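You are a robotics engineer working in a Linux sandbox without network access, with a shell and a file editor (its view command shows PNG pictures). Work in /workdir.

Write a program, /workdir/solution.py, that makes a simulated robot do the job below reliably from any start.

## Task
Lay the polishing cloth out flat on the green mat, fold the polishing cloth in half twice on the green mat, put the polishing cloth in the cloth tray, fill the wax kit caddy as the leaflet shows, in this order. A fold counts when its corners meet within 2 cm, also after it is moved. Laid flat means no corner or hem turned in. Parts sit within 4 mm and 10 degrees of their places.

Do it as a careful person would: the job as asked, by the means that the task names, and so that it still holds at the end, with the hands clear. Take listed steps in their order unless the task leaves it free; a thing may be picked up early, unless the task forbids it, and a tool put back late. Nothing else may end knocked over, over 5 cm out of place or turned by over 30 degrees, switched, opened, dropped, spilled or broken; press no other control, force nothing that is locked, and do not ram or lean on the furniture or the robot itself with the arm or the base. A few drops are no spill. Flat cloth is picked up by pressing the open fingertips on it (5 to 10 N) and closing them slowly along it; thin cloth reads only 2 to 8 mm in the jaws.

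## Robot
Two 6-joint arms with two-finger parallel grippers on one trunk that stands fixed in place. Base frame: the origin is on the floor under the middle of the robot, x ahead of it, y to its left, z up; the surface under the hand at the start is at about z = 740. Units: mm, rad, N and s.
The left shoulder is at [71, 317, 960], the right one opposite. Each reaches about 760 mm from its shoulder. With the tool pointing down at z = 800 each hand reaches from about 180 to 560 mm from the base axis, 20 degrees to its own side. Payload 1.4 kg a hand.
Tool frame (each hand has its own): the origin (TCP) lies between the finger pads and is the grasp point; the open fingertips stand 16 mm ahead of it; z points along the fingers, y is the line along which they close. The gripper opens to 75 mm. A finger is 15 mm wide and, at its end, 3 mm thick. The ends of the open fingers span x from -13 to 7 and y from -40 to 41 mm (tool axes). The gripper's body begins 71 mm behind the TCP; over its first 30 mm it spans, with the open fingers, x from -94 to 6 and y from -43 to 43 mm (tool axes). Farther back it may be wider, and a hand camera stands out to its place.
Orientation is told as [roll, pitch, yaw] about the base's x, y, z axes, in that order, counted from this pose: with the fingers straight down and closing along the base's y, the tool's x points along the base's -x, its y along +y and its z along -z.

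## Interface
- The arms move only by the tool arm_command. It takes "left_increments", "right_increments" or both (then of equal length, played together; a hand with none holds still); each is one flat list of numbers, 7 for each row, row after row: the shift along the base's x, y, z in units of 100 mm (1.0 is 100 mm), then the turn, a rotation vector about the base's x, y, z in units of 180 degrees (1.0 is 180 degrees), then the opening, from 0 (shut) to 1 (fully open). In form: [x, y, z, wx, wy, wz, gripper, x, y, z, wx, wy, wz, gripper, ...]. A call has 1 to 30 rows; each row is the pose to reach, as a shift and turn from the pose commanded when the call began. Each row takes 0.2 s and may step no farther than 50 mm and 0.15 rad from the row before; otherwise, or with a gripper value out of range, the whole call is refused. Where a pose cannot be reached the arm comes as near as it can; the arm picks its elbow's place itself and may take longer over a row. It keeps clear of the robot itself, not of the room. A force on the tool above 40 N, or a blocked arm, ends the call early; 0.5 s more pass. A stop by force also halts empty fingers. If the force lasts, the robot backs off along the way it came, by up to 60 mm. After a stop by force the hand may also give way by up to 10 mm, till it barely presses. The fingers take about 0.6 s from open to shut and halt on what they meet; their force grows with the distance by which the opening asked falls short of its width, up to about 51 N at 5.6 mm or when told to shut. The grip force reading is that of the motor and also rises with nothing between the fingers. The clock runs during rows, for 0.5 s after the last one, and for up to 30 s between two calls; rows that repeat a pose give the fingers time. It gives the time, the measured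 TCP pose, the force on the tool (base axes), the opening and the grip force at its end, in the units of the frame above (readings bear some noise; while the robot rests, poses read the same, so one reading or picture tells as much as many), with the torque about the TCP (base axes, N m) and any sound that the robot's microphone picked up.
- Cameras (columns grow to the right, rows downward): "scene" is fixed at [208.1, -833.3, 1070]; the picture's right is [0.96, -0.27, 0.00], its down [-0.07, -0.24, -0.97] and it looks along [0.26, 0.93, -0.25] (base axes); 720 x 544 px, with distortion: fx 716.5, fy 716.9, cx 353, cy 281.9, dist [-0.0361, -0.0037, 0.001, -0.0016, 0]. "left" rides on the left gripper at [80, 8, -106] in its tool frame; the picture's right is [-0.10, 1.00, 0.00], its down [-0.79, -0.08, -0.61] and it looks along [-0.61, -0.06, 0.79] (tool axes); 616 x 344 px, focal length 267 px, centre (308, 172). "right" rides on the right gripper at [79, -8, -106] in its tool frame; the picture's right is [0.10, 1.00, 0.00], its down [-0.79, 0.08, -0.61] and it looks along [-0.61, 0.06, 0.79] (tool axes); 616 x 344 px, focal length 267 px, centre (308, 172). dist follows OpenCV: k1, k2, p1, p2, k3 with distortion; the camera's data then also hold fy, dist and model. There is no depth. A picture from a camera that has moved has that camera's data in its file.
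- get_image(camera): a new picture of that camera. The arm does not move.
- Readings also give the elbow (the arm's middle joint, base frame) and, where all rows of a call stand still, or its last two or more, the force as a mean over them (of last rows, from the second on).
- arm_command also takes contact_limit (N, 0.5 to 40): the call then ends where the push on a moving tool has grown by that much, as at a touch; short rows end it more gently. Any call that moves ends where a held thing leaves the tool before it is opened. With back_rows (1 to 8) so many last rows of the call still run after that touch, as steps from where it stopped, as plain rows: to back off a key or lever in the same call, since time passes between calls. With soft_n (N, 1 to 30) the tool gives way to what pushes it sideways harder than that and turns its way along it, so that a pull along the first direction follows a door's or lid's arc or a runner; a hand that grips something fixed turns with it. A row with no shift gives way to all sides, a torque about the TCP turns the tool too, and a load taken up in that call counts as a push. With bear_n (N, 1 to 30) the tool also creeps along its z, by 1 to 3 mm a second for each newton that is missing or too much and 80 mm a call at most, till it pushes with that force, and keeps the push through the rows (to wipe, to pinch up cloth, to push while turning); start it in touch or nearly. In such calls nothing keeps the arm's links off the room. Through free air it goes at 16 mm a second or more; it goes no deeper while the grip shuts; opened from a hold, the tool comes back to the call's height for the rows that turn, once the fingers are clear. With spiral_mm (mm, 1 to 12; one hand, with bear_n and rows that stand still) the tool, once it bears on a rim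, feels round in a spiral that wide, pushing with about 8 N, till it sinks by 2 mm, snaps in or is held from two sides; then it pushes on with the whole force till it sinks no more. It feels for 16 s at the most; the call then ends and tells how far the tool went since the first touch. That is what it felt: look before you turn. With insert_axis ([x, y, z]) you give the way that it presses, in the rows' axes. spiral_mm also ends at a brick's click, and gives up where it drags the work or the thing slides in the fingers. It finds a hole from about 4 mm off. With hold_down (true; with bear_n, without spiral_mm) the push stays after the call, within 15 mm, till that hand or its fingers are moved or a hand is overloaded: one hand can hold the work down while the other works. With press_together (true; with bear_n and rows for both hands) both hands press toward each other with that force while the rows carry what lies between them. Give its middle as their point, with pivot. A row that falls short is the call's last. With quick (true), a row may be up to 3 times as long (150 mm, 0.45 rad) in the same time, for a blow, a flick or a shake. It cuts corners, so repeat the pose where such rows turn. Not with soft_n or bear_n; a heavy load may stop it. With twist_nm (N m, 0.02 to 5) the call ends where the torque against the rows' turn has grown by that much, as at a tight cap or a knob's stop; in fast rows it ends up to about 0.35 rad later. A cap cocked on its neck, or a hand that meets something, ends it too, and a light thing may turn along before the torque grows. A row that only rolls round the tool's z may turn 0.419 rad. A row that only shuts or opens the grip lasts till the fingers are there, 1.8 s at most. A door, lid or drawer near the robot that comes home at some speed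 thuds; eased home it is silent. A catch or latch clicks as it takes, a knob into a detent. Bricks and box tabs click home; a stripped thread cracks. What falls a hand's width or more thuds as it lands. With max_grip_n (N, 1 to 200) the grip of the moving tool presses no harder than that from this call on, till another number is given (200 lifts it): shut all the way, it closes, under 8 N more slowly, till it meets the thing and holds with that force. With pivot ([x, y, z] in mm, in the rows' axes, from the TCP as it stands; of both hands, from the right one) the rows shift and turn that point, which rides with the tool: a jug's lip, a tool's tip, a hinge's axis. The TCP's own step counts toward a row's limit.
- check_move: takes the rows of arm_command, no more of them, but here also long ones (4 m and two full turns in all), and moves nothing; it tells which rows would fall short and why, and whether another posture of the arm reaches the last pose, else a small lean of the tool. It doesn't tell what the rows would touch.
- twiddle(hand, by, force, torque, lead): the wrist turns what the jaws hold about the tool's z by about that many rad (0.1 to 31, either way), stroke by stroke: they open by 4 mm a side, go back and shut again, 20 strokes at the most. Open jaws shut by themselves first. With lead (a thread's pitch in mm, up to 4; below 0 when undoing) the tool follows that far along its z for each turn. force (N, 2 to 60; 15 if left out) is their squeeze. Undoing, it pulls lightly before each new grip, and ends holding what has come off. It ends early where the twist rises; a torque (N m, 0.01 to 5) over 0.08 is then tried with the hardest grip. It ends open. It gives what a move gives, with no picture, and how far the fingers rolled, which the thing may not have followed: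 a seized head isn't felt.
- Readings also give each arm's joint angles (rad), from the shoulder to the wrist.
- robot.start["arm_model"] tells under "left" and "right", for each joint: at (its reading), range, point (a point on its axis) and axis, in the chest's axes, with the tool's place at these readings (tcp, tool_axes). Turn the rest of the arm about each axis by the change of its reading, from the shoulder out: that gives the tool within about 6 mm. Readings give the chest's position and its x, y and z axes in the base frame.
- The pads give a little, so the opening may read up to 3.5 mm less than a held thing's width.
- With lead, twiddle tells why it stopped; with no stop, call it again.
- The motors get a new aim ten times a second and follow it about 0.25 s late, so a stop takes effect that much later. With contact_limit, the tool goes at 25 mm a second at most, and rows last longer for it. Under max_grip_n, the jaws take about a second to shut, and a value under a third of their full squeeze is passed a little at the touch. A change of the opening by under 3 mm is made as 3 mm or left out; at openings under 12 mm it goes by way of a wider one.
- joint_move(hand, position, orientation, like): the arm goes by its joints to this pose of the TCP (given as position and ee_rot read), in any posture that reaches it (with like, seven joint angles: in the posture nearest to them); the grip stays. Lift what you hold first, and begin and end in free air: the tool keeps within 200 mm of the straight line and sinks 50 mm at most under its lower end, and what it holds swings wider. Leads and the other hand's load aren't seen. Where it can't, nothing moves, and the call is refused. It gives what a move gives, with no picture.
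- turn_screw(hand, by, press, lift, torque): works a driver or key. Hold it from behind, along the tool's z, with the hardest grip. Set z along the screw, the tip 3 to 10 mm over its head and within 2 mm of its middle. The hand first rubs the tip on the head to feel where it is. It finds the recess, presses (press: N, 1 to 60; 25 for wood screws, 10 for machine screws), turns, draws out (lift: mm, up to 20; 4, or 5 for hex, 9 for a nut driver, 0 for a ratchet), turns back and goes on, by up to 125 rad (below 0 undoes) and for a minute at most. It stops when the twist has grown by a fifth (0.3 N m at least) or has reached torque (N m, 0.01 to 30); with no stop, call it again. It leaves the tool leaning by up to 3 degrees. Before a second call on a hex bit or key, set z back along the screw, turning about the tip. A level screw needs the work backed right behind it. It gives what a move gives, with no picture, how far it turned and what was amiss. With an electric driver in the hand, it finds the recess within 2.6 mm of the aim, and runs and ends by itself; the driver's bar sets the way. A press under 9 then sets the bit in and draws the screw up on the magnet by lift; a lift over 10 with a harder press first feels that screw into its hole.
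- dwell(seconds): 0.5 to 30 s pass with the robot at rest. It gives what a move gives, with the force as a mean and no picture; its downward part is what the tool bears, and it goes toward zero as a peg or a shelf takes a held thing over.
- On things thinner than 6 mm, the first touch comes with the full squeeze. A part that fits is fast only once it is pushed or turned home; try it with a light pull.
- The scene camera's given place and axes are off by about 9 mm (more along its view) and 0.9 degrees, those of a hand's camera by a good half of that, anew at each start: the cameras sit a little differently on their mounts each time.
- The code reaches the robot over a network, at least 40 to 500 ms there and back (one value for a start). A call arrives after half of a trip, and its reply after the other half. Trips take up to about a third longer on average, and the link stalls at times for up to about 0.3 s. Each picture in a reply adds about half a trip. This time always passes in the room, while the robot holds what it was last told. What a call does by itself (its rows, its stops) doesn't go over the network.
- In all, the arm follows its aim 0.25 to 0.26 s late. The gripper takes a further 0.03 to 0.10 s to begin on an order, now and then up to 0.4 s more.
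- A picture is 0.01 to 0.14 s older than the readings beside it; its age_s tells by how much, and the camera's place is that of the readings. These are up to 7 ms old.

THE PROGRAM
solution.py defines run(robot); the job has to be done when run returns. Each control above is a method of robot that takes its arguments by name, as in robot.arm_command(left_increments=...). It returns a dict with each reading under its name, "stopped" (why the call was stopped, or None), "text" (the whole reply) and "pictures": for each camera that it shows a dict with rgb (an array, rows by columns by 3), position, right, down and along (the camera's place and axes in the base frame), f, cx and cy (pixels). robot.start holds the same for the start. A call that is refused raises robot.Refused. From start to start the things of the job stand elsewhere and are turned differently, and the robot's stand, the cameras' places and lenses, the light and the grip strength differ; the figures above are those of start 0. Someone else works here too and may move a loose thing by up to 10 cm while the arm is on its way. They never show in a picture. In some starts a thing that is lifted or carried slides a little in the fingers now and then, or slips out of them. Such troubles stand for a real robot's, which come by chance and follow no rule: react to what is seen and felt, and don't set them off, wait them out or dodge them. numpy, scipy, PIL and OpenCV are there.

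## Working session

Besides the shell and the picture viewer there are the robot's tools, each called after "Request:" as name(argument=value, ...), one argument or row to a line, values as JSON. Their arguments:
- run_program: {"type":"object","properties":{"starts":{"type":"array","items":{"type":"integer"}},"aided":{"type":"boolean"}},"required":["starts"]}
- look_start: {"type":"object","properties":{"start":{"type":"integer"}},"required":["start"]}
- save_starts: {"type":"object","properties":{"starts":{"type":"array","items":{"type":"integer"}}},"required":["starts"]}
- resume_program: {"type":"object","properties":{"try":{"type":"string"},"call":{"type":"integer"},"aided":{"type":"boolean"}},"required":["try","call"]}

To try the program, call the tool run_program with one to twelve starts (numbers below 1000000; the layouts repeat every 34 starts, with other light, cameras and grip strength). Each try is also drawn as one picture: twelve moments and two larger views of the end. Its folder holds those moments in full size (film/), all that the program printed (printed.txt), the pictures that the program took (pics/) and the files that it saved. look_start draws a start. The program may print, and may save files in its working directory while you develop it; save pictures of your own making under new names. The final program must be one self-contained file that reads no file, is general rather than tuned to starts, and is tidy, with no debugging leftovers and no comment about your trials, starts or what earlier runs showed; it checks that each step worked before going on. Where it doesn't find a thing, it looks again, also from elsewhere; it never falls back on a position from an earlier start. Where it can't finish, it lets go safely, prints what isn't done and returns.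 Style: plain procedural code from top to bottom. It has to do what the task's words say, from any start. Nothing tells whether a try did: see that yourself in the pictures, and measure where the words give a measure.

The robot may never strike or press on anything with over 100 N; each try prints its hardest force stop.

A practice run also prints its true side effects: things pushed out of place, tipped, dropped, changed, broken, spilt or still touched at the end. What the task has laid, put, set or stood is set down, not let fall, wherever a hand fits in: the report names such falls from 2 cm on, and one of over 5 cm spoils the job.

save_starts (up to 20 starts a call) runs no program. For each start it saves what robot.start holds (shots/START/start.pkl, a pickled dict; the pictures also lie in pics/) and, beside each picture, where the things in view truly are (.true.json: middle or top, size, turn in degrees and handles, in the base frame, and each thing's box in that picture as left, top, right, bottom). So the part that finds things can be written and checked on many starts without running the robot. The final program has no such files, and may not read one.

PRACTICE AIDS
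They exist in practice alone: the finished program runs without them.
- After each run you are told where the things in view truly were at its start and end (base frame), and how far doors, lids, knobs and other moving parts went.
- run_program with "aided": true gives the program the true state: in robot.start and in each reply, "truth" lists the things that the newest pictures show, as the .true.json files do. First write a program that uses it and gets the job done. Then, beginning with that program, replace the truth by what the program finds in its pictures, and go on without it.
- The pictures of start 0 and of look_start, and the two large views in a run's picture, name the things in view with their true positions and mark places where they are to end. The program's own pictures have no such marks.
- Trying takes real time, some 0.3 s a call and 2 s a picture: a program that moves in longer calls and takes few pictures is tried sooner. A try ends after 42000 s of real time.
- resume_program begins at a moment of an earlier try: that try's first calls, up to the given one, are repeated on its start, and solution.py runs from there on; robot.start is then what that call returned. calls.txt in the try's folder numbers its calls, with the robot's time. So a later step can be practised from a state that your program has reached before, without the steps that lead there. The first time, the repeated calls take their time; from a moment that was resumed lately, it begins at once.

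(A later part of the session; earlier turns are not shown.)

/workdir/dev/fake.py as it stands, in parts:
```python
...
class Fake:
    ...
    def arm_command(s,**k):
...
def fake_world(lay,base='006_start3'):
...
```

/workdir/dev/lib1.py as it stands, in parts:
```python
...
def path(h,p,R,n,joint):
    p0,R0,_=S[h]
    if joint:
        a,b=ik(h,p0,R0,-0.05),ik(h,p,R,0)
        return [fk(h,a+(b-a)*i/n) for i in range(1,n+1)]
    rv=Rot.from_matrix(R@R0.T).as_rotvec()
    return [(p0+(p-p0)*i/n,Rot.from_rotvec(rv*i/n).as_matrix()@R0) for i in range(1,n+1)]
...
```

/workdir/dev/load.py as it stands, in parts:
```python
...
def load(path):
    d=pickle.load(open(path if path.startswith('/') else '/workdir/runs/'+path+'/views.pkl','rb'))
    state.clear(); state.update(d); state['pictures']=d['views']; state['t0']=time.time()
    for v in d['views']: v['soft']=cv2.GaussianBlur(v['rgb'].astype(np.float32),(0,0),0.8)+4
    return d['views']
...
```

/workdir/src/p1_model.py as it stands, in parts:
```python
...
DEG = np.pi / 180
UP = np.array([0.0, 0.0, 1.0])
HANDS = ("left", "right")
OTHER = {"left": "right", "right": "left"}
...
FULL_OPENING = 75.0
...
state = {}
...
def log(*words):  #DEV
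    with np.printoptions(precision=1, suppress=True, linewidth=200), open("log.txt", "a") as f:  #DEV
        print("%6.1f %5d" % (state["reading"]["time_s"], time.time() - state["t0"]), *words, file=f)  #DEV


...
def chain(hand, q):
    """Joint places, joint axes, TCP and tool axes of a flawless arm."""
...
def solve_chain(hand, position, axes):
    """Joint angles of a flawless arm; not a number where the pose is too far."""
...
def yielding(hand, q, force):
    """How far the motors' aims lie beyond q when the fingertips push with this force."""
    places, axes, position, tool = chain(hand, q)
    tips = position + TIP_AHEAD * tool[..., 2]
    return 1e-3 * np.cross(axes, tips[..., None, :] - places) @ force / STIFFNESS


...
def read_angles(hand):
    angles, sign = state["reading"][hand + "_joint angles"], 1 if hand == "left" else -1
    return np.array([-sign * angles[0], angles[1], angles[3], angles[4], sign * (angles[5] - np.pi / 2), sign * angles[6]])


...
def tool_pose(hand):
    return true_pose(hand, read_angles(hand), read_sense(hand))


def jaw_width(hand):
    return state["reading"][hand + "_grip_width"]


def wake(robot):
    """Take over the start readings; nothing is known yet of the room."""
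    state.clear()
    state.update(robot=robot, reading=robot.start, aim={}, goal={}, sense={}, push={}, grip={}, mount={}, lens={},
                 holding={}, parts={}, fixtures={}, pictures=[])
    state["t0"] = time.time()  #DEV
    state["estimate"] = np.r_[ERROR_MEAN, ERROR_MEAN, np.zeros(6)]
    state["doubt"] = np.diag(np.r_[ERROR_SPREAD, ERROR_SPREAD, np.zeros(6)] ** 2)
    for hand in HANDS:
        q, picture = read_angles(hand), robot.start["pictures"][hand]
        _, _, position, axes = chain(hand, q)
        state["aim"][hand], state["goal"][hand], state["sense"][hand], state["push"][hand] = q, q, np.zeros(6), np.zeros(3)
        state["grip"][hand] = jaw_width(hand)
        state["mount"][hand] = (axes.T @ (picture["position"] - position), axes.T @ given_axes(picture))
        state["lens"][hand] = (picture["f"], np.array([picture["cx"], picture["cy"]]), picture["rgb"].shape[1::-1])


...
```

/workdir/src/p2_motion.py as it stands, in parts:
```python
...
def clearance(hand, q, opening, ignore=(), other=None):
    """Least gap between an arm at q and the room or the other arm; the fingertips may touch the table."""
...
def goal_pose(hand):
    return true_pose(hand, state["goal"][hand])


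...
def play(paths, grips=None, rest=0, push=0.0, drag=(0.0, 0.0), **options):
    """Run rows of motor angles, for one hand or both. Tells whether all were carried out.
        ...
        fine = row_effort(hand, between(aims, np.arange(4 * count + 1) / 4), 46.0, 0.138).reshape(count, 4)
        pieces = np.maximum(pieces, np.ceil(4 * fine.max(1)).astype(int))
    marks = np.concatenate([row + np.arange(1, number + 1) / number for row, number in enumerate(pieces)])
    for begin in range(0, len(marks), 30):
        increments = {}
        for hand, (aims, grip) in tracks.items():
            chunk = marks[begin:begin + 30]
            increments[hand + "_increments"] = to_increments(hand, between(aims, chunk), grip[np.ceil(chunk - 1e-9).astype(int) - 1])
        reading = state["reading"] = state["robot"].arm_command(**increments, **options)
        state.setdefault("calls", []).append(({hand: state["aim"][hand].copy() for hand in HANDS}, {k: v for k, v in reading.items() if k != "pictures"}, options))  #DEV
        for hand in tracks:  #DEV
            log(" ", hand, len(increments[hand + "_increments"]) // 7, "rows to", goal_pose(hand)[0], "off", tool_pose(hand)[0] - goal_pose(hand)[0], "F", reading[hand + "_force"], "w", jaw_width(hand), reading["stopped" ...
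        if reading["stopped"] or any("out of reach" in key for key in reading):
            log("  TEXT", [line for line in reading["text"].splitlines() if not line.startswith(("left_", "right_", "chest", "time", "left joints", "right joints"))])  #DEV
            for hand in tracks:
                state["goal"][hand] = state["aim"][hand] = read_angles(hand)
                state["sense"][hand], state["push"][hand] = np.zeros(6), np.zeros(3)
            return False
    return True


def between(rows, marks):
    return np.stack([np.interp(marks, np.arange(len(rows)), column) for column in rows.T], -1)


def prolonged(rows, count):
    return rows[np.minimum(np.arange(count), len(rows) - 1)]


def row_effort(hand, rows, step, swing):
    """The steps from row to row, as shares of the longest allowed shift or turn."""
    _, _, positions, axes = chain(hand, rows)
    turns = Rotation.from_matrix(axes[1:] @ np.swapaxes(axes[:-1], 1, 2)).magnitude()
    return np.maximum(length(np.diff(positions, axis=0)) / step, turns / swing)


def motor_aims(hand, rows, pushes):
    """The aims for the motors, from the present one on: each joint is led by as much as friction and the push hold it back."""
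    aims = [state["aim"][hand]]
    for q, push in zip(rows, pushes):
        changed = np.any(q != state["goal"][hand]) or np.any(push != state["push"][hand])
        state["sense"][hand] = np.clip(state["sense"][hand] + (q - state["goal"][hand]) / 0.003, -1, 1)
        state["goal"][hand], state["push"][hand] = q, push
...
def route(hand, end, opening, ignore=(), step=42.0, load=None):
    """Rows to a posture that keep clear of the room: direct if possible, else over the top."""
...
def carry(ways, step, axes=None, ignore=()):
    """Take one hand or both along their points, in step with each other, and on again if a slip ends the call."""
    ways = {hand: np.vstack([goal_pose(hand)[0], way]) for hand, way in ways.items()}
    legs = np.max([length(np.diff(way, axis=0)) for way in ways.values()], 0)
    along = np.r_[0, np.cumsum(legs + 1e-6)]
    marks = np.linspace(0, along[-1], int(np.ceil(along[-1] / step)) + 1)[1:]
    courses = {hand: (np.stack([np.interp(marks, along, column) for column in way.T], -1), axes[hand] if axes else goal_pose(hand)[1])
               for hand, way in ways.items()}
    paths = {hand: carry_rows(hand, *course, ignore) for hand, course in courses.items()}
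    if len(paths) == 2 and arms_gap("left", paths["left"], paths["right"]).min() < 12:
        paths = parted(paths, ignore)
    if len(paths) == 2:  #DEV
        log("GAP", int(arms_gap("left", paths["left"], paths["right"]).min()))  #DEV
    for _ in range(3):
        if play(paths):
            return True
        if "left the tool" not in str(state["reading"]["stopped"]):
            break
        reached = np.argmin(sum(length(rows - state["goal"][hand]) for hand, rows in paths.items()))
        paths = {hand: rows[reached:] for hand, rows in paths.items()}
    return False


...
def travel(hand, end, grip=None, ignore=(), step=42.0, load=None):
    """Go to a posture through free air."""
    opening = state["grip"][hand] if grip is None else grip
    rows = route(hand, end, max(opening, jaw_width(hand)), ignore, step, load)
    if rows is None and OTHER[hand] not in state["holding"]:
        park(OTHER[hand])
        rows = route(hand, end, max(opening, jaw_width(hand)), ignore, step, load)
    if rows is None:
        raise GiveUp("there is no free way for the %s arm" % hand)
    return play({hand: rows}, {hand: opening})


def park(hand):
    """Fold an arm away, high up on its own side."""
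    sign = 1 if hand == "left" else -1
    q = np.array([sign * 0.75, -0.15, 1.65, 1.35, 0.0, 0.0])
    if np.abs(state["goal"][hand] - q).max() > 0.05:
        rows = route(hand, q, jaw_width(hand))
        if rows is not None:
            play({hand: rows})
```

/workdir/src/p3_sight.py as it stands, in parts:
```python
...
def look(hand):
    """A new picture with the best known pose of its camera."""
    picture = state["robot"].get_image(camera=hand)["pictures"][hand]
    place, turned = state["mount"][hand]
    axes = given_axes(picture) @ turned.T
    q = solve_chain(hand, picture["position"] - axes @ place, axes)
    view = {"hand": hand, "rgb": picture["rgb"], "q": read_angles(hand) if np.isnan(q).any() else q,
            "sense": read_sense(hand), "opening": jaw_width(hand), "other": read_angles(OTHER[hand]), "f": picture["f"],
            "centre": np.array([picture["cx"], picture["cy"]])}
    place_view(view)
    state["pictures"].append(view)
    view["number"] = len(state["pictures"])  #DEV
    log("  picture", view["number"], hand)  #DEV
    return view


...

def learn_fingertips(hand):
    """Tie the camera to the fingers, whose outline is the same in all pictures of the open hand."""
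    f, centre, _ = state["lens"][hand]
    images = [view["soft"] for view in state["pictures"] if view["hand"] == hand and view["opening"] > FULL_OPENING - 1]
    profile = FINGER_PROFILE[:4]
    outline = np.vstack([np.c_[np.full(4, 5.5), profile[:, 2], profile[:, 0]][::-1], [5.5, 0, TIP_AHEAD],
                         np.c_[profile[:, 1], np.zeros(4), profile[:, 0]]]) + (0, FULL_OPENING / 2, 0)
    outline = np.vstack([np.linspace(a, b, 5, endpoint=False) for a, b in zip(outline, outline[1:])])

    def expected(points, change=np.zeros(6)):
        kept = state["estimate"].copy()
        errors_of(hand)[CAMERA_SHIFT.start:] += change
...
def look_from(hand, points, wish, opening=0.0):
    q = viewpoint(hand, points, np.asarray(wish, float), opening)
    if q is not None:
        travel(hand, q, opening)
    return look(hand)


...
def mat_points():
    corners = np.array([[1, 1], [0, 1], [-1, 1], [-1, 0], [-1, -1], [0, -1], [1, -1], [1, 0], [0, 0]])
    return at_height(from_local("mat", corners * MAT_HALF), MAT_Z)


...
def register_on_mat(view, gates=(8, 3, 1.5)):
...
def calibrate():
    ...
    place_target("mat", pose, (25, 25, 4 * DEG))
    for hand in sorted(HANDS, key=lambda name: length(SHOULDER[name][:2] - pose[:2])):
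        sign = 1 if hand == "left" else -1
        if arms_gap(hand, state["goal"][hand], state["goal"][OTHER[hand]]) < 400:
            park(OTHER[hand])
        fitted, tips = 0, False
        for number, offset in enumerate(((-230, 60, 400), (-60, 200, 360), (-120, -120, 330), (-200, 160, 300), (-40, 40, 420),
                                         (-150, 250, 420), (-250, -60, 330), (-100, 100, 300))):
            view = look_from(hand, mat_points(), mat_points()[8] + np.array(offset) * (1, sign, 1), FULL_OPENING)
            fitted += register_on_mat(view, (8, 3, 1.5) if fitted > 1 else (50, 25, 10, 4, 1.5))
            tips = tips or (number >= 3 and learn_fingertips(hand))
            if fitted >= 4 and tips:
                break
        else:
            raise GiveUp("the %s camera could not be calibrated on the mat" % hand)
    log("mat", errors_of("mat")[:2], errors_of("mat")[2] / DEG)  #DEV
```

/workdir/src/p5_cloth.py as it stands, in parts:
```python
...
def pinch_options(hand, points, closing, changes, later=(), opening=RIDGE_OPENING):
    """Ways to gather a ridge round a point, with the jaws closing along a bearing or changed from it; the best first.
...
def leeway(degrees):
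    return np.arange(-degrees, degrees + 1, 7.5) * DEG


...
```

View /workdir/view/m.png

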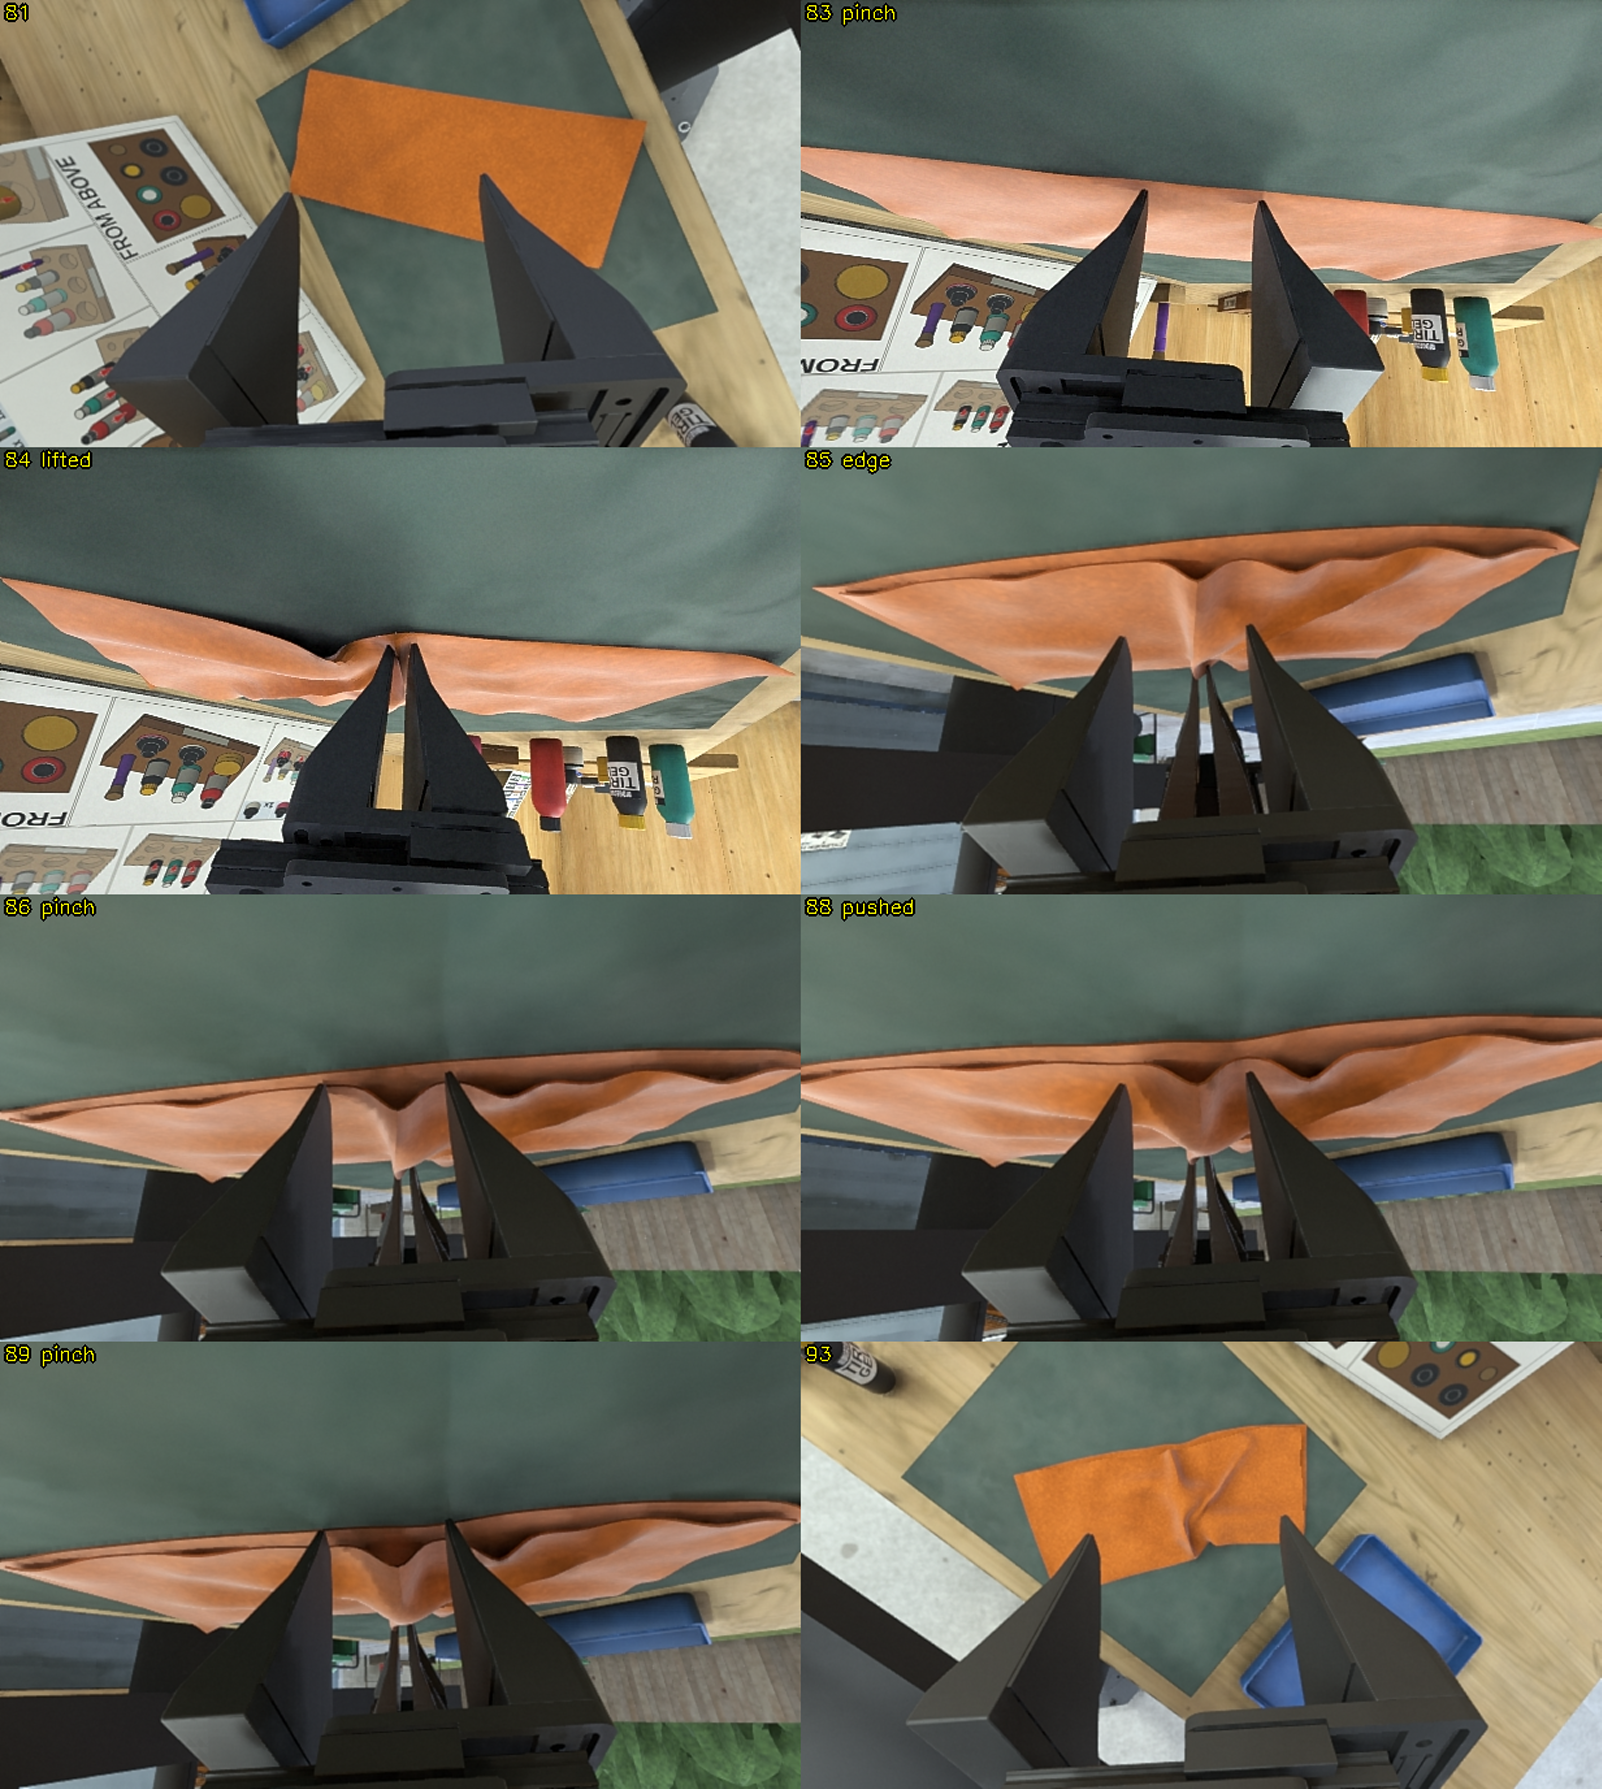

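```bash
cd /workdir; cat dev/load.py dev/fake.py dev/t8.py dev/t11.py; python3 - <<'E'
import pickle,sys,numpy as np
sys.path.insert(0,'/workdir')
d=pickle.load(open('runs/020_start0/views.pkl','rb'))
print(d['reading'])
E
```

```text
import sys,os,pickle,glob,time; sys.path.insert(0,'/workdir'); os.chdir('/tmp')
import solution as S
from solution import *
np.set_printoptions(precision=1,suppress=True,linewidth=200)
def load(path):
    d=pickle.load(open(path if path.startswith('/') else '/workdir/runs/'+path+'/views.pkl','rb'))
    state.clear(); state.update(d); state['pictures']=d['views']; state['t0']=time.time()
    for v in d['views']: v['soft']=cv2.GaussianBlur(v['rgb'].astype(np.float32),(0,0),0.8)+4
    return d['views']
def show(ims,cols,name='m',scale=1):
    ims=[np.ascontiguousarray(i if i.ndim==3 else np.dstack([i]*3)).astype(np.uint8) for i in ims]
    H=max(i.shape[0] for i in ims); W=max(i.shape[1] for i in ims)
    ims=[np.pad(i,((0,H-i.shape[0]),(0,W-i.shape[1]),(0,0))) for i in ims]
    ims+=[ims[0]*0]*(-len(ims)%cols)
    im=np.vstack([np.hstack(ims[k:k+cols]) for k in range(0,len(ims),cols)])
    if scale!=1: im=cv2.resize(im,None,fx=scale,fy=scale,interpolation=cv2.INTER_AREA if scale<1 else cv2.INTER_CUBIC)
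    cv2.imwrite(f'/workdir/view/{name}.png',im[:,:,::-1])
def label(im,text):
    im=np.ascontiguousarray(im.astype(np.uint8)); cv2.putText(im,str(text),(3,14),0,0.5,(0,0,0),3); cv2.putText(im,str(text),(3,14),0,0.5,(255,255,0),1); return im
def ortho(vs,cell=1.0,half=(230,280),z=MAT_Z+2):
    vs=vs if isinstance(vs,list) else [vs]
    m=errors_of('mat')
    x,y=np.meshgrid(np.arange(half[0],-half[0],-cell),np.arange(half[1],-half[1],-cell),indexing='ij')
    P=at_height(np.stack([x+m[0],y+m[1]],-1),z)
    im=np.zeros(x.shape+(3,),np.uint8)
    for v in vs[::-1]:
        ok=sees(v,P); im[ok]=sample(v['rgb'],np.clip(project(v,P),-9,9999))[ok]
    def pix(xy): 
        xy=np.asarray(xy)[...,:2]; return np.stack([(half[1]-(xy[...,1]-m[1]))/cell,(half[0]-(xy[...,0]-m[0]))/cell],-1).round().astype(np.int32)
    return im,pix
def tp(p): return tuple(int(a) for a in p)
def mat_offset(run):
    import json,re
    s=int(run.split('start')[1].split('/')[0])%34
    T={0:(440,100),1:(490,-200),2:(340,150),3:(440,150),4:(390,-100),5:(390,100),6:(340,0),7:(440,150),8:(490,-100),9:(440,0),10:(440,50),11:(390,100),12:(440,-150),13:(390,150),14:(490,-100),15:(340,100),16:(340,100),17:(440,0),18:(390,0),19:(440,100),20:(490,-100),21:(490,-100),22:(440,250),23:(390,0),24:(440,150),25:(440,150),26:(440,-50),27:(490,0),28:(440,-150),29:(490,-100),30:(490,-100),31:(390,0),32:(390,-100),33:(390,-100)}
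    c=np.array(T[s],float)
    return lambda xy: from_local('mat',np.asarray(xy,float)[...,:2]-c)
# a kinematic stand-in for the robot: checks rows and lets plans be tried without the simulator
from load import *
class Refused(Exception): pass
class Fake:
    Refused=Refused
    def __init__(s,start):
        s.start=start; s.t=0; s.pose={h:chain(h,state['aim'][h])[2:] for h in HANDS}; s.w={h:75. for h in HANDS}; s.calls=0
    def reading(s):
        r={'stopped':None,'text':'','time_s':s.t}
        for h in HANDS:
            q=solve_chain(h,*s.pose[h]); sg=1 if h=='left' else -1
            assert not np.isnan(q).any()
            q=q-FRICTION_LAG*state['sense'][h]-yielding(h,state['goal'][h],state['push'][h])
            r[h+'_joint angles']=[-sg*q[0],q[1],0,q[2],q[3],sg*q[4]+np.pi/2,sg*q[5]]; r[h+'_grip_width']=max(s.w[h],2.5); r[h+'_force']=[0,0,0]
        return r
    def arm_command(s,**k):
        for h in HANDS:
            if h+'_increments' in k:
                rows=np.reshape(k[h+'_increments'],(-1,7)); assert len(rows)<=30
                p0,R0=s.pose[h]; p,R=p0,R0
                for r in rows:
                    p2=p0+r[:3]*100; R2=spun(r[3:6]*np.pi)@R0
                    if length(p2-p)>50 or length(turn_between(R,R2))>0.15: raise Refused('step')
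                    p,R=p2,R2
                s.pose[h]=(p,R); s.w[h]=rows[-1,6]*75; n=len(rows)
        s.t+=0.2*n+0.8; s.calls+=1
        return s.reading()
    def dwell(s,seconds): return s.reading()
    def get_image(s,camera): return {'pictures':{},'truth':[]}
def fake_world(lay,base='006_start3'):
    V=load(base)
    start=pickle.load(open(f'/workdir/shots/{lay}/start.pkl','rb'))
    start['truth']=[{'name':k,'centre':v} for k,v in LAYOUTS[lay].items() if k!='caddy yaw']
    state['holding']={}; state['pictures']=[]; state['push']={h:np.zeros(3) for h in HANDS}; state['layout']=lay
    errors_of('mat')[:]=[*(np.array(LAYOUTS[lay]['cloth tray'])+(0,355)),0]
    for h,sg in (('left',1),('right',-1)):
        state['goal'][h]=state['aim'][h]=np.array([sg*0.75,-0.15,1.65,1.35,0,0]); state['sense'][h]=np.zeros(6)
    state['robot']=Fake(start); state['reading']=state['robot'].reading(); state['parts']={}; state['fixtures']={}
    true_room(); state['floor']=870
    def look(hand):
        v={"hand":hand,"rgb":V[0]['rgb'],"q":read_angles(hand),"sense":read_sense(hand),"opening":jaw_width(hand),"other":read_angles(OTHER[hand]),"f":V[0]['f'],"centre":V[0]['centre'],'number':0}
        place_view(v); state['pictures'].append(v); return v
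    S.look=look; S.register_on_mat=lambda *a:True
# dry run of the cloth steps with an ideal cloth
from fake import *
import multiprocessing as mp, traceback
def poly(c):
    c=np.array(list(c)+[c[0]],float)
    if cv2.contourArea(c.astype(np.float32),True)<0: c=c[::-1]
    return np.vstack([np.linspace(a,b,int(length(b-a)/2),endpoint=False) for a,b in zip(c,c[1:])])
def oblong(c,u,w,l): return poly([c+a*u*w/2+b*across(u)*l/2 for a,b in ((1,1),(1,-1),(-1,-1),(-1,1))])
cloth={}
def setup(lay,seed=0):
    fake_world(lay); params(int(os.environ['K']) if 'K' in os.environ else STARTS.index(lay) if lay in STARTS else 0); S.cloth_truth=lambda *a:None; lines=[]; S.log=lambda *w: lines.append(w)
    rng=np.random.default_rng(seed)
    S.cloth_outline=lambda v: cloth['o']; S.edge_shift=lambda *a:0.0
    S.hem_trace=lambda v,tip,side: 1.0+(tip['xy'][1]<cloth['o'].mean(0)[1])*float(os.environ.get('RIGHT',0))
    orig=S.__dict__.setdefault('_lift',S.lift_and_lay); ostops=S.__dict__.setdefault('_stops',S.laying_stops)
    def stops(ends,axes,way,hang,drag,*a,**k):
        cloth.update(way=way,hang=hang); return ostops(ends,axes,way,hang,drag,*a,**k)
    def lift(st,axes):
        r=orig(st,axes); way,hang=cloth['way'],cloth['hang']; n=across(way); m=np.mean([goal_pose(h)[0][:2] for h in axes],0); d=rng.normal(0,NOISE,2)
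        if hang==425: cloth['o']=poly([m+30*way,m-280*way+70*n,m-435*way+d,m-300*way-70*n])
        elif hang==225: cloth['o']=poly([m+234*n,m-230*way+42*n+d,m-195*way+d,m-230*way-42*n+d,m-234*n])
        elif hang==215: cloth['o']=poly([m+234*n,m-214*way+94*n+d,m-140*way+d,m-214*way-94*n+d,m-234*n])
        elif hang==128: cloth['o']=oblong(m-55*way,way,150,358)
        elif hang==158: cloth['o']=oblong(m-70*way,way,180,150)
        else: cloth['o']=oblong(m-125*way,way,270,358)
        return r
    S.laying_stops=stops; S.lift_and_lay=lift
    return lines
NOISE=float(os.environ.get('NOISE',0))
def fmt(lines):
    out=''
    for w in lines:
        if w[0].startswith(('ACT f','ACT l','ACT b','ACT s')): out+='\n    '+str([np.round(x,1).tolist() if isinstance(x,(float,np.ndarray)) else np.round(x).tolist() if isinstance(x,list) and not isinstance(x[0],tuple) else '' if isinstance(x,dict) else x for x in w])
        elif w[0]=='PINCHED' and os.environ.get('P'): out+=' P'+str([(h[0],c,y,t) for h,_,c,y,t in w[1]])
        elif w[0]=='LAY': out+=' LAY'
        elif w[0]=='SURVEY' and w[3]>1: out+=' V%d'%w[3]
        elif w[0]=='shifts' and np.any(w[1]): out+=' sh'+str(np.array(w[1]).astype(int).tolist())
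        elif w[0]=='GAP' and w[1]<15: out+=' GAP%d'%w[1]
        elif w[0]=='BEYOND' and not out.endswith('BEYOND'): out+=' BEYOND'
    return out.replace("'",'').replace(', ',',')
def one(lay):
    lines=setup(lay,int(os.environ.get('SEED',0))+lay); m=errors_of('mat')[:2]; t=time.time(); res=[]
    only=os.environ.get('ONLY','open,far,pull,again,fold1,fold2,stow').split(',')
    def attempt(name,f):
        if name not in only: return
        try: r=f()
        except GiveUp as e: r='FAIL %s'%e
        except Exception: r=traceback.format_exc()
        try: let_go()
        except GiveUp as e: r='FAIL2 %s'%e; state['holding'].clear()
        if r!=True: res.append((name,r))
        survey_cloth()
    cloth['o']=poly(from_local('mat',[[-90,0],[0,90],[80,10],[10,-100]]))
    attempt('open',lambda:open_up(*survey_cloth()))
    u=mat_way(0); c=from_local('mat',(np.clip(nearest_hem()+160,-20,28),0))
    attempt('far',lambda:pull_taut(oblong(c-20*u,u,258,358),1))
    attempt('pull',lambda:pull_taut(oblong(c+20*u,u,258,358),-1))
    cloth['o']=oblong(c+20*u,u,258,358)
    attempt('again',lambda:lay_again(cloth['o'],tips_of(cloth['o'])))
    if 'fold1' in only:
        t0=time.time()
        try: place,way=strip_place()
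        except GiveUp: return '%d %s NO PLACE'%(lay,m)
        res.append('plan %.0fs'%(time.time()-t0))
    attempt('fold1',lambda:fold_lengthwise(oblong(c,u,298,356),place,way))
    attempt('fold2',lambda:fold_crosswise(cloth['o'],way))
    attempt('stow',lambda:stow(cloth['o']))
    return '%d %s %s sim %.0f cpu %.0f %s'%(lay,m,res,state['robot'].t,time.time()-t,fmt(lines))
if __name__=='__main__':
    with mp.Pool(2) as P:
        for r in P.imap(one,[int(a) for a in sys.argv[1:]]): print(r,flush=True)
# feasibility of crosswise_pair per layout and mode
from fake import *
import multiprocessing as mp
def one(lay):
    fake_world(lay); S.log=lambda *w:None; out='%d %s'%(lay,errors_of('mat')[:2].round())
    for mode in ('back','sweep'):
        state['mode']=mode; out+='\n   '+mode
        for angle in np.array([-64,-52,-40,-26,0,26,40,52,64])*DEG:
            way=mat_way(angle); best=None
            room = np.maximum(MAT_HALF + 3 - np.abs(heading(angle)) * SHORT / 4 - np.abs(across(heading(angle))) * LONG / 2, 0)
            n=0
            for shift in itertools.product(*(np.linspace(-size, size, 1 + int(size // 20)) * (size >= 20) for size in room)):
                middle=from_local('mat',shift)
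                laying = [pinch_options(hand, middle + (SHORT / 4 - 15) * way + sign * (LONG / 2 - 16) * across(way), bearing(way), leeway(15)) for hand, sign in zip(HANDS, (1, -1))]
                p=crosswise_pair(middle - SHORT / 4 * way, middle + SHORT / 4 * way)
                c=(p['cost'] if p else 9, all(laying))
                if best is None or c[0]+3*(not c[1])<best[0]+3*(not best[1]): best=c
            out+=' %d:%.1f%s'%(angle/DEG,best[0],'' if best[1] else '!')
    return out
if __name__=='__main__':
    with mp.Pool(2) as P:
        for r in P.imap(one,[int(a) for a in sys.argv[1:]]): print(r,flush=True)
{'stopped': None, 'text': "time_s: 579.4\nleft_position: [399.5, 11.4, 1009.7]\nleft_ee_rot: [0.405, 0.409, -1.84]\nleft_force: [-3.4, 9.0, -3.8]\nleft_ft_torque: [0.0, 0.05, -0.09]\nleft_grip_width: 74.6\nleft_grip_force: 0.1\nleft_joint angles: [0.976, 0.709, 0.0, 0.916, 1.442, 2.133, -0.969]\nleft_elbow: [167.1, 141.0, 1159.9]\nright_position: [239.3, -470.0, 1051.6]\nright_ee_rot: [0.01, -0.279, -0.754]\nright_force: [1.2, -0.3, -1.5]\nright_ft_torque: [0.0, -0.05, 0.02]\nright_grip_width: 23.8\nright_grip_force: 0.1\nright_joint angles: [-0.766, -0.145, 0.0, 1.662, 1.346, 1.557, -0.01]\nright_elbow: [47.0, -286.9, 1220.8]\nleft joints allow a turn about the tool's z of: [1.047, -0.524]\nchest position: [-0.1, 0.1, 960.0]\nchest axes: [[1.0, 0.0, 0.0], [0.0, 1.0, 0.0], [0.0, 0.0, 1.0]]", 'time_s': 579.4, 'left_position': [399.5, 11.4, 1009.7], 'left_ee_rot': [0.405, 0.409, -1.84], 'left_force': [-3.4, 9.0, -3.8], 'left_ft_torque': [0.0, 0.05, -0.09], 'left_grip_width': 74.6, 'left_grip_force': 0.1, 'left_joint angles': [0.976, 0.709, 0.0, 0.916, 1.442, 2.133, -0.969], 'left_elbow': [167.1, 141.0, 1159.9], 'right_position': [239.3, -470.0, 1051.6], 'right_ee_rot':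 [0.01, -0.279, -0.754], 'right_force': [1.2, -0.3, -1.5], 'right_ft_torque': [0.0, -0.05, 0.02], 'right_grip_width': 23.8, 'right_grip_force': 0.1, 'right_joint angles': [-0.766, -0.145, 0.0, 1.662, 1.346, 1.557, -0.01], 'right_elbow': [47.0, -286.9, 1220.8], "left joints allow a turn about the tool's z of": [1.047, -0.524], 'chest position': [-0.1, 0.1, 960.0], 'chest axes': [[1.0, 0.0, 0.0], [0.0, 1.0, 0.0], [0.0, 0.0, 1.0]], 'truth': [{'name': 'polishing cloth', 'centre': [438.0, 63.0, 747.0], 'corners': [[262.0, 97.0, 752.0], [504.0, -93.0, 744.0], [615.0, 4.0, 752.0], [340.0, 222.0, 744.0]], 'top_z': 770.0, 'own_corners': [[340.0, 222.0, 744.0], [615.0, 4.0, 752.0], [608.0, 7.0, 749.0], [350.0, 214.0, 748.0]], 'lies_open': 0.48}, {'name': 'green mat', 'top': [440.0, 100.0, 743.0], 'size': [420.0, 360.0], 'yaw': -90.0}, {'name': 'tray', 'top': [440.0, -255.0, 744.0], 'size': [220.0, 250.0], 'yaw': -90.0}, {'name': 'wax kit caddy', 'centre': [607.0, 544.0, 755.0], 'size': [230.0, 132.0, 30.0], 'yaw': 47.0, 'tilt': 0, 'foot_top_z': [740.0, 770.0]}, {'name': 'polish bottle', 'centre': [419.0, 408.0, 797.0], 'size': [42.0, 42.0, 115.0], 'yaw': 140.0, 'tilt': 0, 'foot_top_z': [740.0, 855.0]}, {'name': 'glass rinse bottle', 'centre': [284.0, 472.0, 795.0], 'size': [38.0, 38.0, 110.0], 'yaw': 106.0, 'tilt': 0, 'foot_top_z': [740.0, 850.0]}, {'name': 'tire gel bottle', 'centre': [330.0, 388.0, 790.0], 'size': [34.0, 34.0, 100.0], 'yaw': 35.0, 'tilt': 0, 'foot_top_z': [740.0, 840.0]}, {'name': 'detailing brush', 'centre': [695.0, 348.0, 806.0], 'size': [26.0, 26.0, 125.0], 'yaw': -95.0, 'tilt': 0, 'foot_top_z': [744.0, 869.0]}, {'name': 'car wax tin', 'centre': [353.0, 685.0, 763.0], 'size': [56.0, 56.0, 46.0], 'yaw': -129.0, 'tilt': 0, 'foot_top_z': [740.0, 786.0]}, {'name':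 'buffing pad', 'centre': [408.0, 509.0, 767.0], 'size': [46.0, 46.0, 55.0], 'yaw': -121.0, 'tilt': 0, 'foot_top_z': [740.0, 795.0]}, {'name': 'cloth tray', 'centre': [440.0, -255.0, 754.0], 'size': [226.0, 256.0, 28.0], 'yaw': -90.0, 'tilt': 0, 'foot_top_z': [740.0, 768.0]}, {'name': 'leaflet', 'centre': [780.0, 79.0, 873.0], 'size': [420.0, 193.0, 265.0], 'yaw': -78.0, 'tilt': 0, 'foot_top_z': [740.0, 1005.0]}]}
```

```bash
cd /workdir; mkdir -p dev/old/before_021 && cp src/p*.py dev/old/before_021/
python3 - <<'E'
import re
p='src/p2_motion.py'; s=open(p).read()
old=s[s.index('        reading = state["reading"] = state["robot"].arm_command(**increments, **options)'):s.index('def between(rows, marks):')]
new='''        try:
            reading = state["reading"] = state["robot"].arm_command(**increments, **options)
        except state["robot"].Refused:
            reading = dict(state["reading"], stopped="refused")
        state.setdefault("calls", []).append(({hand: state["aim"][hand].copy() for hand in HANDS}, {k: v for k, v in reading.items() if k not in ("pictures", "text")}, options))  #DEV
        for hand in tracks:  #DEV
            log(" ", hand, len(increments[hand + "_increments"]) // 7, "rows to", goal_pose(hand)[0], "off", tool_pose(hand)[0] - goal_pose(hand)[0], "F", reading[hand + "_force"], "w", jaw_width(hand), reading["stopped"] or "", [(k, v) for k, v in reading.items() if not k.startswith(("left_", "right_", "chest", "time", "text", "pictures", "stopped", "truth", "left joints", "right joints", "stops so far"))] or "")  #DEV
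        if reading["stopped"] or any("out of reach" in key for key in reading):
            log("  TEXT", reading["stopped"], [line for line in reading["text"].splitlines() if not line.startswith(("left_", "right_", "chest", "time", "left joints", "right joints"))])  #DEV
            state["stopped"] = str(reading["stopped"])
            for hand in tracks:
                command_afresh(hand)
            return False
    return True


def command_afresh(hand):
    """After a call that ended early, command the pose at which the arm stands, or one a little higher."""
    reading, q = state["reading"], read_angles(hand)
    _, _, position, axes = chain(hand, q)
    for rise in (0.0, 10.0, 25.0):
        try:
            state["reading"] = state["robot"].joint_move(hand=hand, position=(position + rise * UP).tolist(),
                                                         orientation=reading[hand + "_ee_rot"], like=reading[hand + "_joint angles"])
        except state["robot"].Refused as e:
            log("  TEXT afresh", e)  #DEV
            continue
        q = solve_chain(hand, position + rise * UP, axes)
        break
    state["goal"][hand] = state["aim"][hand] = read_angles(hand) if np.isnan(q).any() else q
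    state["sense"][hand], state["push"][hand] = np.zeros(6), np.zeros(3)


'''
s=s.replace(old,new)
s=s.replace('''        if "left the tool" not in str(state["reading"]["stopped"]):''','''        if "left the tool" not in state["stopped"]:''')
old=s[s.index('    opening = state["grip"][hand] if grip is None else grip\n    rows = route(hand, end, max'):s.index('def park(hand):')]
new='''    opening = state["grip"][hand] if grip is None else grip
    for _ in range(2):
        rows = route(hand, end, max(opening, jaw_width(hand)), ignore, step, load)
        if rows is not None and play({hand: rows}, {hand: opening}):
            return True
        if OTHER[hand] not in state["holding"]:
            park(OTHER[hand])
    return False


'''
s=s.replace(old,new)
s=s.replace('"""Go to a posture through free air."""','"""Go to a posture through free air. Tells whether the arm got there."""')
open(p,'w').write(s)

p='src/p3_sight.py'; s=open(p).read()
s=s.replace('''    state["pictures"].append(view)
    view["number"] = len(state["pictures"])  #DEV
''','''    state["pictures"].append(view)  #DEV
    view["number"] = len(state["pictures"])  #DEV
    for old in state["pictures"][-24:-20]:  #DEV
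        old.pop("soft", 0), old.pop("free", 0)  #DEV
''')
s=s.replace('def learn_fingertips(hand):','def learn_fingertips(hand, views):')
s=s.replace('''[view["soft"] for view in state["pictures"] if view["hand"] == hand and view["opening"] > FULL_OPENING - 1]''','''[view["soft"] for view in views if view["hand"] == hand and view["opening"] > FULL_OPENING - 1]''')
s=s.replace('''            view = look_from(hand, mat_points(), mat_points()[8] + np.array(offset) * (1, sign, 1), FULL_OPENING)
            fitted += register_on_mat(view, (8, 3, 1.5) if fitted > 1 else (50, 25, 10, 4, 1.5))
            tips = tips or (number >= 3 and learn_fingertips(hand))''','''            views.append(look_from(hand, mat_points(), mat_points()[8] + np.array(offset) * (1, sign, 1), FULL_OPENING))
            fitted += register_on_mat(views[-1], (8, 3, 1.5) if fitted > 1 else (50, 25, 10, 4, 1.5))
            tips = tips or (number >= 3 and learn_fingertips(hand, views))''')
open(p,'w').write(s)

p='src/p1_model.py'; s=open(p).read()
s=s.replace('''holding={}, parts={}, fixtures={}, pictures=[])
    state["t0"] = time.time()  #DEV''','''holding={}, parts={}, fixtures={})
    state["t0"], state["pictures"] = time.time(), []  #DEV''')
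open(p,'w').write(s)
E
grep -n "travel(" src/p*.py
cat > dev/t15.py <<'E'
# least x at which a closed-finger brush can stand, by y
from fake import *
fake_world(6); state['parts']={}; state['fixtures']={}
for hand,ys in (('right',(-400,-330,-260,-200,-160,-110,-60,-10,40,90)),):
    for y in ys:
        out=[]
        for lim in (12,24):
          for x in range(170,300,5):
            P=[p for p in pinch_options(hand,np.array([x,y*1.0]),0.0,leeway(90)[::2],opening=0.0) if abs(p['tilt'])<=lim*DEG+1e-6]
            P=[p for p in P if clearance(hand,p['q']+yielding(hand,p['q'],np.array([-2.5,0,-6])),8.0,('arm',))>12]
            if P: out.append((x,int(P[0]['yaw']/DEG),int(P[0]['tilt']/DEG))); break
        print(hand,y,out)
E
dev/mk.sh dev/e16.py; cd dev; python3 t15.py; grep -h "TEXT" ../runs/019*/log.txt ../runs/020*/log.txt | cut -c1-260 | sort -k3 | awk '{$1="";$2="";print}' | cut -c1-200 | sort | uniq -c | sort -rn | head -20
```

```text
src/p2_motion.py:364:def travel(hand, end, grip=None, ignore=(), step=42.0, load=None):
src/p3_sight.py:234:        travel(hand, q, opening)
src/p5_cloth.py:50:            travel(hand, motor_angles(hand, plan["place"] + 45 * UP, plan["axes"]), plan["opening"])
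src/p6_fold.py:17:    travel(hand, motor_angles(hand, plan["place"] + 40 * UP, plan["axes"]), plan["opening"])
right -400 [(190, 45, -12), (170, -90, -24)]
right -330 [(200, -75, -12), (190, -75, -24)]
right -260 [(205, -75, -12), (195, -75, -24)]
right -200 [(225, 45, -12), (200, 30, -24)]
right -160 [(230, 60, -12), (220, 60, -24)]
right -110 [(240, 74, -8), (230, 74, -24)]
right -60 [(240, 74, -8), (230, 74, -24)]
right -10 [(240, 74, -8), (230, 74, -24)]
right 40 [(240, 74, -8), (230, 74, -24)]
right 90 [(240, 74, -8), (240, 74, -8)]
     12   TEXT ['stopped in row 3 (right hand): the held thing left the tool; the commanded pose is now the measured one']
      5   TEXT ['stopped in row 5 (right hand): the held thing left the tool; the commanded pose is now the measured one']
      4   TEXT ['stopped in row 7 (right hand): the held thing left the tool; the commanded pose is now the measured one']
      4   TEXT ['stopped in row 4 (right hand): the held thing left the tool; the commanded pose is now the measured one']
      4   TEXT ['stopped in row 4 (left hand): the held thing left the tool; the commanded pose is now the measured one']
      4   TEXT ['stopped in row 3 (left hand): the held thing left the tool; the commanded pose is now the measured one']
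      4   TEXT ['stopped in row 10 (right hand): the held thing left the tool; the commanded pose is now the measured one']
      3   TEXT ['stopped in row 6 (right hand): the held thing left the tool; the commanded pose is now the measured one']
      3   TEXT ['stopped in row 6 (left hand): the held thing left the tool; the commanded pose is now the measured one']
      3   TEXT ['stopped in row 2 (right hand): the held thing left the tool; the commanded pose is now the measured one']
      3   TEXT ['stopped in row 11 (right hand): the held thing left the tool; the commanded pose is now the measured one']
      2   TEXT ['stopped in row 2 (left hand): the held thing left the tool; the commanded pose is now the measured one']
      2   TEXT ['stopped in row 10 (left hand): the held thing left the tool; the commanded pose is now the measured one']
      2   TEXT ["left hand out of reach, approached as far as the arm can: row 5 (row 5: the arm would meet the robot's body; short by 4.0 mm and 0.0 rad)"]
      2   TEXT ["left hand out of reach, approached as far as the arm can: row 1 (row 1: the arm would meet the robot's body; short by 4.0 mm and 0.017 rad)"]
      2   TEXT ["left hand out of reach, approached as far as the arm can: row 1 (row 1: the arm would meet the robot's body; short by 23.0 mm and 0.052 rad)", "right hand out of reach, approached as far as t
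      1   TEXT ['stops so far: 1, the hardest at 40 N', 'stopped in row 2 (right hand): the force on the tool passed its limit at 40 N (the readings are from after the stop); the commanded pose is now the mea
      1   TEXT ['stopped in row 9 (right hand): the held thing left the tool; the commanded pose is now the measured one']
      1   TEXT ['stopped in row 8 (right hand): the held thing left the tool; the commanded pose is now the measured one']
      1   TEXT ['stopped in row 8 (left hand): the held thing left the tool; the commanded pose is now the measured one']
```

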